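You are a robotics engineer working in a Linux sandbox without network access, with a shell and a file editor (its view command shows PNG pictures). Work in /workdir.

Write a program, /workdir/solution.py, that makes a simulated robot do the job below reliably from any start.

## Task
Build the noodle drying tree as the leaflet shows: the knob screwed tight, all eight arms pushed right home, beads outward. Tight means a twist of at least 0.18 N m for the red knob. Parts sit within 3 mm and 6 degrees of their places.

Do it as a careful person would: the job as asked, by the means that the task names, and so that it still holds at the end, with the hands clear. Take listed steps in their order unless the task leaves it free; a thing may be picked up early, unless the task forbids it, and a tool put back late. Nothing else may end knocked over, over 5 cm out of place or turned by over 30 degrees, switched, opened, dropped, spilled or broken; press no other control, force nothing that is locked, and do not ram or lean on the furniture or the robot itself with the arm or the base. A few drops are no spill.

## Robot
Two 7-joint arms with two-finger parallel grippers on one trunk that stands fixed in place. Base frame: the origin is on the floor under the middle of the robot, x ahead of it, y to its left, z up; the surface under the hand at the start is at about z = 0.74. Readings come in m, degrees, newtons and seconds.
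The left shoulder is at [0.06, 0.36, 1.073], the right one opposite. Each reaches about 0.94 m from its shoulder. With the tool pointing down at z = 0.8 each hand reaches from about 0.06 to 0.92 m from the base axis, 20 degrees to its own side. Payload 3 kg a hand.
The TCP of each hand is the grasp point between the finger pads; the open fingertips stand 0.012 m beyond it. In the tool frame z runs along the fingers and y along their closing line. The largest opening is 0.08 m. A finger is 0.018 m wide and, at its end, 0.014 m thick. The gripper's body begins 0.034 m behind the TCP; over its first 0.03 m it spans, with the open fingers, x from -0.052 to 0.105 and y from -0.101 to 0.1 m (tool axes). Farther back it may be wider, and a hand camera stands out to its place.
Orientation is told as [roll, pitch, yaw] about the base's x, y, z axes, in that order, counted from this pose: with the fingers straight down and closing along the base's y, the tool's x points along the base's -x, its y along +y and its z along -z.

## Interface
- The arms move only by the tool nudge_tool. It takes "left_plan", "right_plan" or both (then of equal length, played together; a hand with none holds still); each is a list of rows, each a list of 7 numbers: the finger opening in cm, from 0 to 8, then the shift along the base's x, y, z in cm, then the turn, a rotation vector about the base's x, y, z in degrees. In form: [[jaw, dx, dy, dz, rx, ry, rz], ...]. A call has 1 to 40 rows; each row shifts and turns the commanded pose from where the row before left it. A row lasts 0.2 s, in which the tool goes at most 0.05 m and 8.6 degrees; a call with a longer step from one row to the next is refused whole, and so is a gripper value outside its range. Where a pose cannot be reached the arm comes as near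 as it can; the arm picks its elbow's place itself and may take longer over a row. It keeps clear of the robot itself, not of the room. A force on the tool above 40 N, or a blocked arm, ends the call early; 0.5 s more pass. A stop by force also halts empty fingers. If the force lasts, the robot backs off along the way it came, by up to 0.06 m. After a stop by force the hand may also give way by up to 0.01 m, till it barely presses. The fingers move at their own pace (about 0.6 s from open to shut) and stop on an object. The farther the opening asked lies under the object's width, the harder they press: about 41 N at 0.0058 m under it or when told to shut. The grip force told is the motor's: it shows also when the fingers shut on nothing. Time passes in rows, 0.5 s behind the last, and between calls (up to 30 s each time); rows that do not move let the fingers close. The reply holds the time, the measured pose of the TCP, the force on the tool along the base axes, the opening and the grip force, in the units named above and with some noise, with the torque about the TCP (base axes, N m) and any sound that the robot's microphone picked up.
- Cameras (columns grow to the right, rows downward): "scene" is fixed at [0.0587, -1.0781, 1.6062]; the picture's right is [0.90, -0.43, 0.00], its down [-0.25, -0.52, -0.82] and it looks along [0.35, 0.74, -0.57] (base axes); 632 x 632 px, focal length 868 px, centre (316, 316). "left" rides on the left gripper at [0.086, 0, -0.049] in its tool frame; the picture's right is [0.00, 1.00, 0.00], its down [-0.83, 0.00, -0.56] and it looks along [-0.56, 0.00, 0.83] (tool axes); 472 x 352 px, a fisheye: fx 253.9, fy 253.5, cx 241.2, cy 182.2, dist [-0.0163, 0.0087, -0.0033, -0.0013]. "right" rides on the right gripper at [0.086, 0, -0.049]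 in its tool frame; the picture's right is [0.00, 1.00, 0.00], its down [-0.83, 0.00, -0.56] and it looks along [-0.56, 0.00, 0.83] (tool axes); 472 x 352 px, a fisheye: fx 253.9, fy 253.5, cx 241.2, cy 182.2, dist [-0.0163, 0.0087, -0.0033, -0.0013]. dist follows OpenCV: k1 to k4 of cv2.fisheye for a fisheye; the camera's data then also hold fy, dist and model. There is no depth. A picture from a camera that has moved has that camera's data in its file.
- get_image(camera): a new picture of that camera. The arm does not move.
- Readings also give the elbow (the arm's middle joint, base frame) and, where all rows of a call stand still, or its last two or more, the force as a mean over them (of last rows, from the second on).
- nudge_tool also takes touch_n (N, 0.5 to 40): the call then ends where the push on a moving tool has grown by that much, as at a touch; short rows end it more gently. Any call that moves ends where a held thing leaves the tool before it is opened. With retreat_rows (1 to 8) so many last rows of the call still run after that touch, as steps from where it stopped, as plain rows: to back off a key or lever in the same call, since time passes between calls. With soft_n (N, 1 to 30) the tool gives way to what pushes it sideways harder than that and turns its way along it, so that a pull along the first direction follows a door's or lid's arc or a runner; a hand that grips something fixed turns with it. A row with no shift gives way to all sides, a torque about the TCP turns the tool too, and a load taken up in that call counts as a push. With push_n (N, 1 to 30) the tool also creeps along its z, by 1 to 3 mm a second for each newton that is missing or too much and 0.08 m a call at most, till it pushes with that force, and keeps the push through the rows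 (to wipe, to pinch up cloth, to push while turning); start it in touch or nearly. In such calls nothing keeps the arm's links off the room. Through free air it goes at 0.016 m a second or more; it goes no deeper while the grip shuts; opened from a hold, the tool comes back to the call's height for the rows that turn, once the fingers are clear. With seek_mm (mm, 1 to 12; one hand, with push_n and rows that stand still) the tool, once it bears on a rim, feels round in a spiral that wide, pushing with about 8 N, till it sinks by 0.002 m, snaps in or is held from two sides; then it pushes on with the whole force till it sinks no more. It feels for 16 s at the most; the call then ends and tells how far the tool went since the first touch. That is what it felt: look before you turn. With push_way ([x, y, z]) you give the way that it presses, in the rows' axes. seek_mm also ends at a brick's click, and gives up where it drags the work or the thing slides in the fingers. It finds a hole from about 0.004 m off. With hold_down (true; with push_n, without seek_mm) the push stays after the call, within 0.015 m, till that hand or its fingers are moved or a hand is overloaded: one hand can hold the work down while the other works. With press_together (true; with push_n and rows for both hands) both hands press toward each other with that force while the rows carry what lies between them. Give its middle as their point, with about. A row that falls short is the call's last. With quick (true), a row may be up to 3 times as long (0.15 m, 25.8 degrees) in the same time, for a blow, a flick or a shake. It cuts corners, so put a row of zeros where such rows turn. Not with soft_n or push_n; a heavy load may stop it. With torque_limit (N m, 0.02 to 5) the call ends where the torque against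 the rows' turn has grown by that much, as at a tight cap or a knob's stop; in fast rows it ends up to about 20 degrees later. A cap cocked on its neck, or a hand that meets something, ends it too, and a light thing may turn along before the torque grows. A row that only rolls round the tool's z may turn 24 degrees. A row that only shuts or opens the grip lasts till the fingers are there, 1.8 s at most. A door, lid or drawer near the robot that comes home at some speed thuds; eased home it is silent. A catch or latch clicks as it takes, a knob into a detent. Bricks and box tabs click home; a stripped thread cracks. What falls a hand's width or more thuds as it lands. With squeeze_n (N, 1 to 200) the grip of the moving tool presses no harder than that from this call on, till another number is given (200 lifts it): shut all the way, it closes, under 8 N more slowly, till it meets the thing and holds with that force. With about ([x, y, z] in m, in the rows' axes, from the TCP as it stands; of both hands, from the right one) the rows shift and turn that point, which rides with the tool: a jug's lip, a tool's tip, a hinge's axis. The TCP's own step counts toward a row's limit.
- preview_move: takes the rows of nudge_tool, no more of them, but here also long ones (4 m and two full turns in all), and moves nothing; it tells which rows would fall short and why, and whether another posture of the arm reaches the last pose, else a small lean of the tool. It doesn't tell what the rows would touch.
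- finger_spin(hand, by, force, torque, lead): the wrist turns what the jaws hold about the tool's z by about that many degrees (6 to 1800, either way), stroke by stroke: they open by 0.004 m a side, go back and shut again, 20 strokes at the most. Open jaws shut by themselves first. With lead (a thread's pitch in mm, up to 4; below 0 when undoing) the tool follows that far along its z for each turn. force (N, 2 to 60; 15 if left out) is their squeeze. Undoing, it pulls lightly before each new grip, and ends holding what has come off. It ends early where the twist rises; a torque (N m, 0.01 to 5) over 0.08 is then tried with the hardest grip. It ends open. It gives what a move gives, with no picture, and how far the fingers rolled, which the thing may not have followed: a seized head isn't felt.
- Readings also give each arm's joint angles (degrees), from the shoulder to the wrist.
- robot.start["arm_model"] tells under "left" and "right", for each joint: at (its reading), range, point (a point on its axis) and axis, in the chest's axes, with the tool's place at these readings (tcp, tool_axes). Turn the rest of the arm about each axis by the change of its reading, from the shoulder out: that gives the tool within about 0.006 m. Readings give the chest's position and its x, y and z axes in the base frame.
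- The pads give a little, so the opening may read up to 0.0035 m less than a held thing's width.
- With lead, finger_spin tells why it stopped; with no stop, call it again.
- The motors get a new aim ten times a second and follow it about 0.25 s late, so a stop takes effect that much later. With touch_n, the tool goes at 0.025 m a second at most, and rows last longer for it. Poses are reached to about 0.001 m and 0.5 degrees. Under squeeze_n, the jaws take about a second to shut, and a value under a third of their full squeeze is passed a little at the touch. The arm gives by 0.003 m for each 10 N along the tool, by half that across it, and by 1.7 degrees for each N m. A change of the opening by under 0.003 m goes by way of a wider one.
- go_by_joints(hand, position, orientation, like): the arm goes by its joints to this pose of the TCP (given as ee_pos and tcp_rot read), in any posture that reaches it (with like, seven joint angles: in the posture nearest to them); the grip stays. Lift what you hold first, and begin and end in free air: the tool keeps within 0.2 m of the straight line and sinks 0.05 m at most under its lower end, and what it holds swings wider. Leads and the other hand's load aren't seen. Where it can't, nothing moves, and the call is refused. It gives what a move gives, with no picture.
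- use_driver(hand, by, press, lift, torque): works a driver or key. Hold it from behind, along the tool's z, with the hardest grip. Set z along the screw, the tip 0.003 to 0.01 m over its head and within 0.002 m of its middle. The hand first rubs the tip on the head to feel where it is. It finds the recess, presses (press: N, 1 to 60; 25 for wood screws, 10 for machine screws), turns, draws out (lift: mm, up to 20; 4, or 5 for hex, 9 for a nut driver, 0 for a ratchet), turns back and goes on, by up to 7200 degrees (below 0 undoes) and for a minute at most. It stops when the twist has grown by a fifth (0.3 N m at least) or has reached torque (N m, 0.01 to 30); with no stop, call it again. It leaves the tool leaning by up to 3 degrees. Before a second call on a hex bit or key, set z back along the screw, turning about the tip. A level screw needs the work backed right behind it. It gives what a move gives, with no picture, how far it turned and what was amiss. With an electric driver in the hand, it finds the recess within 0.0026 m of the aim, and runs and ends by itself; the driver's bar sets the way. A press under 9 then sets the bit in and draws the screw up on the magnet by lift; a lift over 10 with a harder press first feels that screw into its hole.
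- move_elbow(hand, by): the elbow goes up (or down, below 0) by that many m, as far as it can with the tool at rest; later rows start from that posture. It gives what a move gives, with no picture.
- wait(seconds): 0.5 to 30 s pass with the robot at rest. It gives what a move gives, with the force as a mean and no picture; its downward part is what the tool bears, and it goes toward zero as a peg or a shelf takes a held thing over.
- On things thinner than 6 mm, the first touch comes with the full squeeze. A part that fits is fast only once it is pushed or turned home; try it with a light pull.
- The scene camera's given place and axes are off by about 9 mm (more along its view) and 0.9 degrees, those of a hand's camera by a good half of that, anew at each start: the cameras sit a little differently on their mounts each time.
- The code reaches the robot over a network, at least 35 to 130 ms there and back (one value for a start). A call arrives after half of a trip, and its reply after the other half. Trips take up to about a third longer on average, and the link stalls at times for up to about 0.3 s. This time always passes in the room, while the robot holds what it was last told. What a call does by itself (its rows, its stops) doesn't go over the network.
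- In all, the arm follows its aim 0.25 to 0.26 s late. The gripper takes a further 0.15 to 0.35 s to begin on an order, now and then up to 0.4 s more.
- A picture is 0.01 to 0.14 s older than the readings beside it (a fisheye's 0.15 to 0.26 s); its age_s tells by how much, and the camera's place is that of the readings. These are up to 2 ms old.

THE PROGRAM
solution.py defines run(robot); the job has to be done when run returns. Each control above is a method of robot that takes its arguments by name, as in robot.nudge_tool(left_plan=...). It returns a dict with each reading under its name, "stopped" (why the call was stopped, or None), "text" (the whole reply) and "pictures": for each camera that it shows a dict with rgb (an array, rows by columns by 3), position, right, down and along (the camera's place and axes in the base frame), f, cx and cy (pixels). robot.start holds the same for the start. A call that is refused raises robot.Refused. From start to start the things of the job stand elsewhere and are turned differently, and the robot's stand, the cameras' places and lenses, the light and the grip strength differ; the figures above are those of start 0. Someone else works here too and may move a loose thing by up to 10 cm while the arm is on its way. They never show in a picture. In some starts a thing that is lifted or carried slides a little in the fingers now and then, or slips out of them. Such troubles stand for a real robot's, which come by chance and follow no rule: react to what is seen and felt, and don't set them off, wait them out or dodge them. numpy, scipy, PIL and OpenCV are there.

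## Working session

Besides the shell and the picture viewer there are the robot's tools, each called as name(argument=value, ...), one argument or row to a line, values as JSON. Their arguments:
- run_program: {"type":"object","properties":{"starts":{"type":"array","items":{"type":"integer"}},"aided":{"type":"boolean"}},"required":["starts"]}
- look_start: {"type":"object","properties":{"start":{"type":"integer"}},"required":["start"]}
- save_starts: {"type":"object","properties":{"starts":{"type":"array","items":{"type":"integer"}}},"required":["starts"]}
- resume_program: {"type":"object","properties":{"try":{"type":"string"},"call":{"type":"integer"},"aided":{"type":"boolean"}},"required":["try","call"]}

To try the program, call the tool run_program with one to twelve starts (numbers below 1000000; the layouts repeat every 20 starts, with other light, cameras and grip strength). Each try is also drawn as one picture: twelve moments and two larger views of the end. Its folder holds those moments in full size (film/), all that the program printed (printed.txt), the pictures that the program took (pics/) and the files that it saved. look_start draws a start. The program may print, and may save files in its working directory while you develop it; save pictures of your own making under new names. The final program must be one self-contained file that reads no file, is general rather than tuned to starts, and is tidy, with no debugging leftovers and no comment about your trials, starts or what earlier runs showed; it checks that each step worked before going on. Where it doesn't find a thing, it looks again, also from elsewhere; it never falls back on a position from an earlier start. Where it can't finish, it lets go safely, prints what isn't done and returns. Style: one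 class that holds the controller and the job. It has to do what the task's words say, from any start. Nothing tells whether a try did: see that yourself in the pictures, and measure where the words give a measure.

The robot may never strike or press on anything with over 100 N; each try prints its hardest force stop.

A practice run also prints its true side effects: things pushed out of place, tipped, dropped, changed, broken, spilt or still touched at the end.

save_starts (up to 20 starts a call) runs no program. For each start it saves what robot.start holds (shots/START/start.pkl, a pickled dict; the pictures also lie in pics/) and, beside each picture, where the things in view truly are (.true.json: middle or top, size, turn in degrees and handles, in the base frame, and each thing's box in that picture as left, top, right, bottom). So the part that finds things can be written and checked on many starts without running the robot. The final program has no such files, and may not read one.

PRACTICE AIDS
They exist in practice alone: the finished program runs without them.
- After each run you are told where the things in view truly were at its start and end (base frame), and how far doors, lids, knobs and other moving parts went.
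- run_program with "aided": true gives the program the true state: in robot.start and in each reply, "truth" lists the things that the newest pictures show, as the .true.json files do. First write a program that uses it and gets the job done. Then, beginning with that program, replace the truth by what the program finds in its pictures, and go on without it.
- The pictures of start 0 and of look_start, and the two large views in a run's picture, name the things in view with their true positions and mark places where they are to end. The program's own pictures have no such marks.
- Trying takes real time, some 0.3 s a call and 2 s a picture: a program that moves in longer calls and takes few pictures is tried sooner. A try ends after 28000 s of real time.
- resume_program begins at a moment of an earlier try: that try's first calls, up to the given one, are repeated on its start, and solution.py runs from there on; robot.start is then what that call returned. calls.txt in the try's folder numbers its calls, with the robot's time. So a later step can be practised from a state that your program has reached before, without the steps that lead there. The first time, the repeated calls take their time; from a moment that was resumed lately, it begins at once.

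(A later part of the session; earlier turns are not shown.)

View /workdir/dev/setbacks.png

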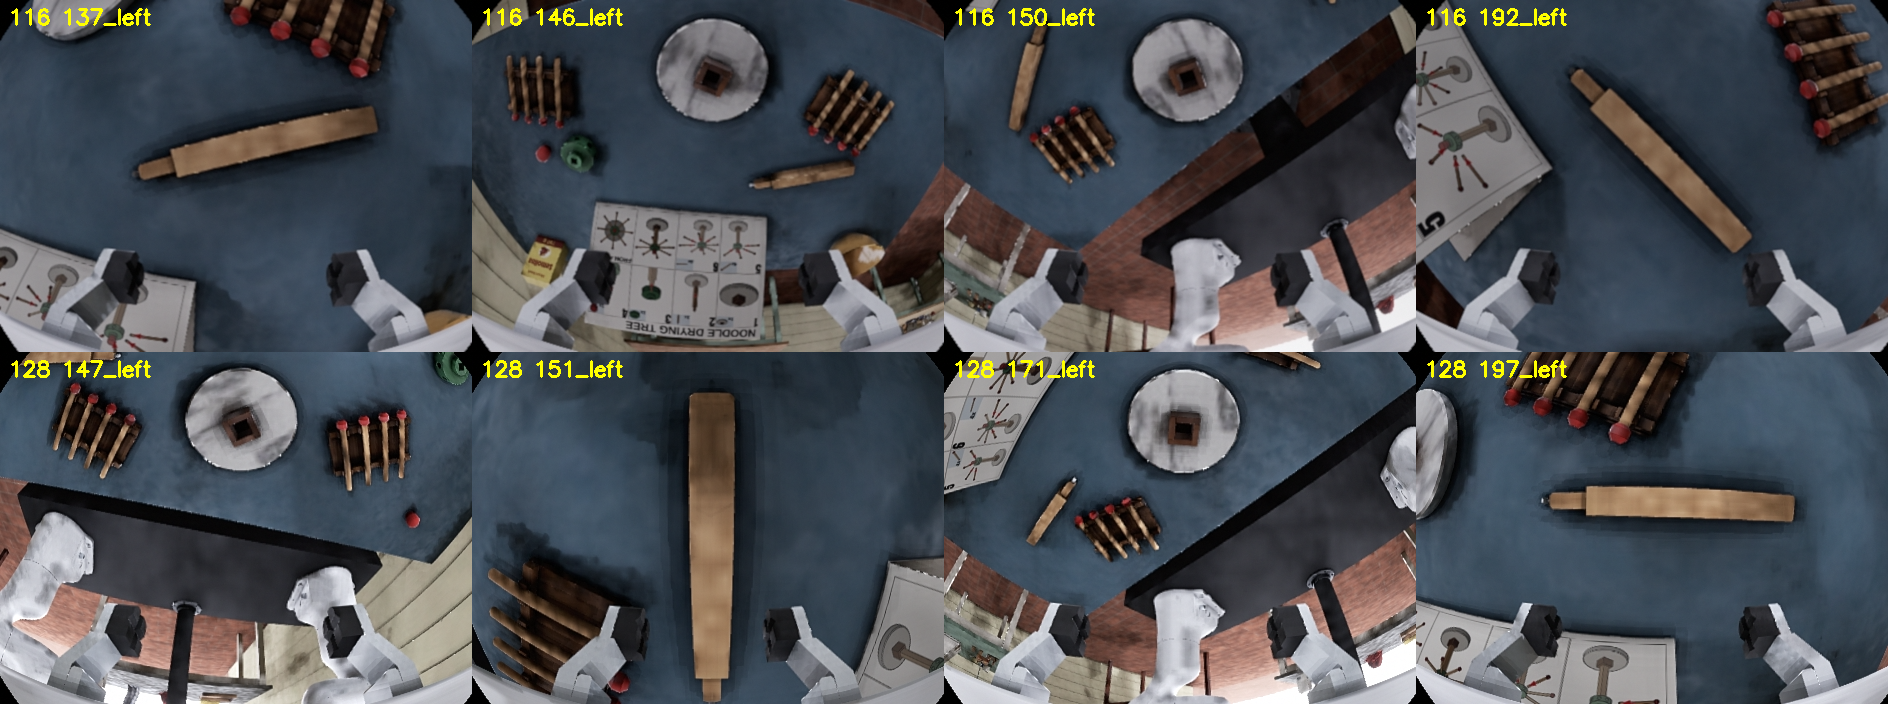

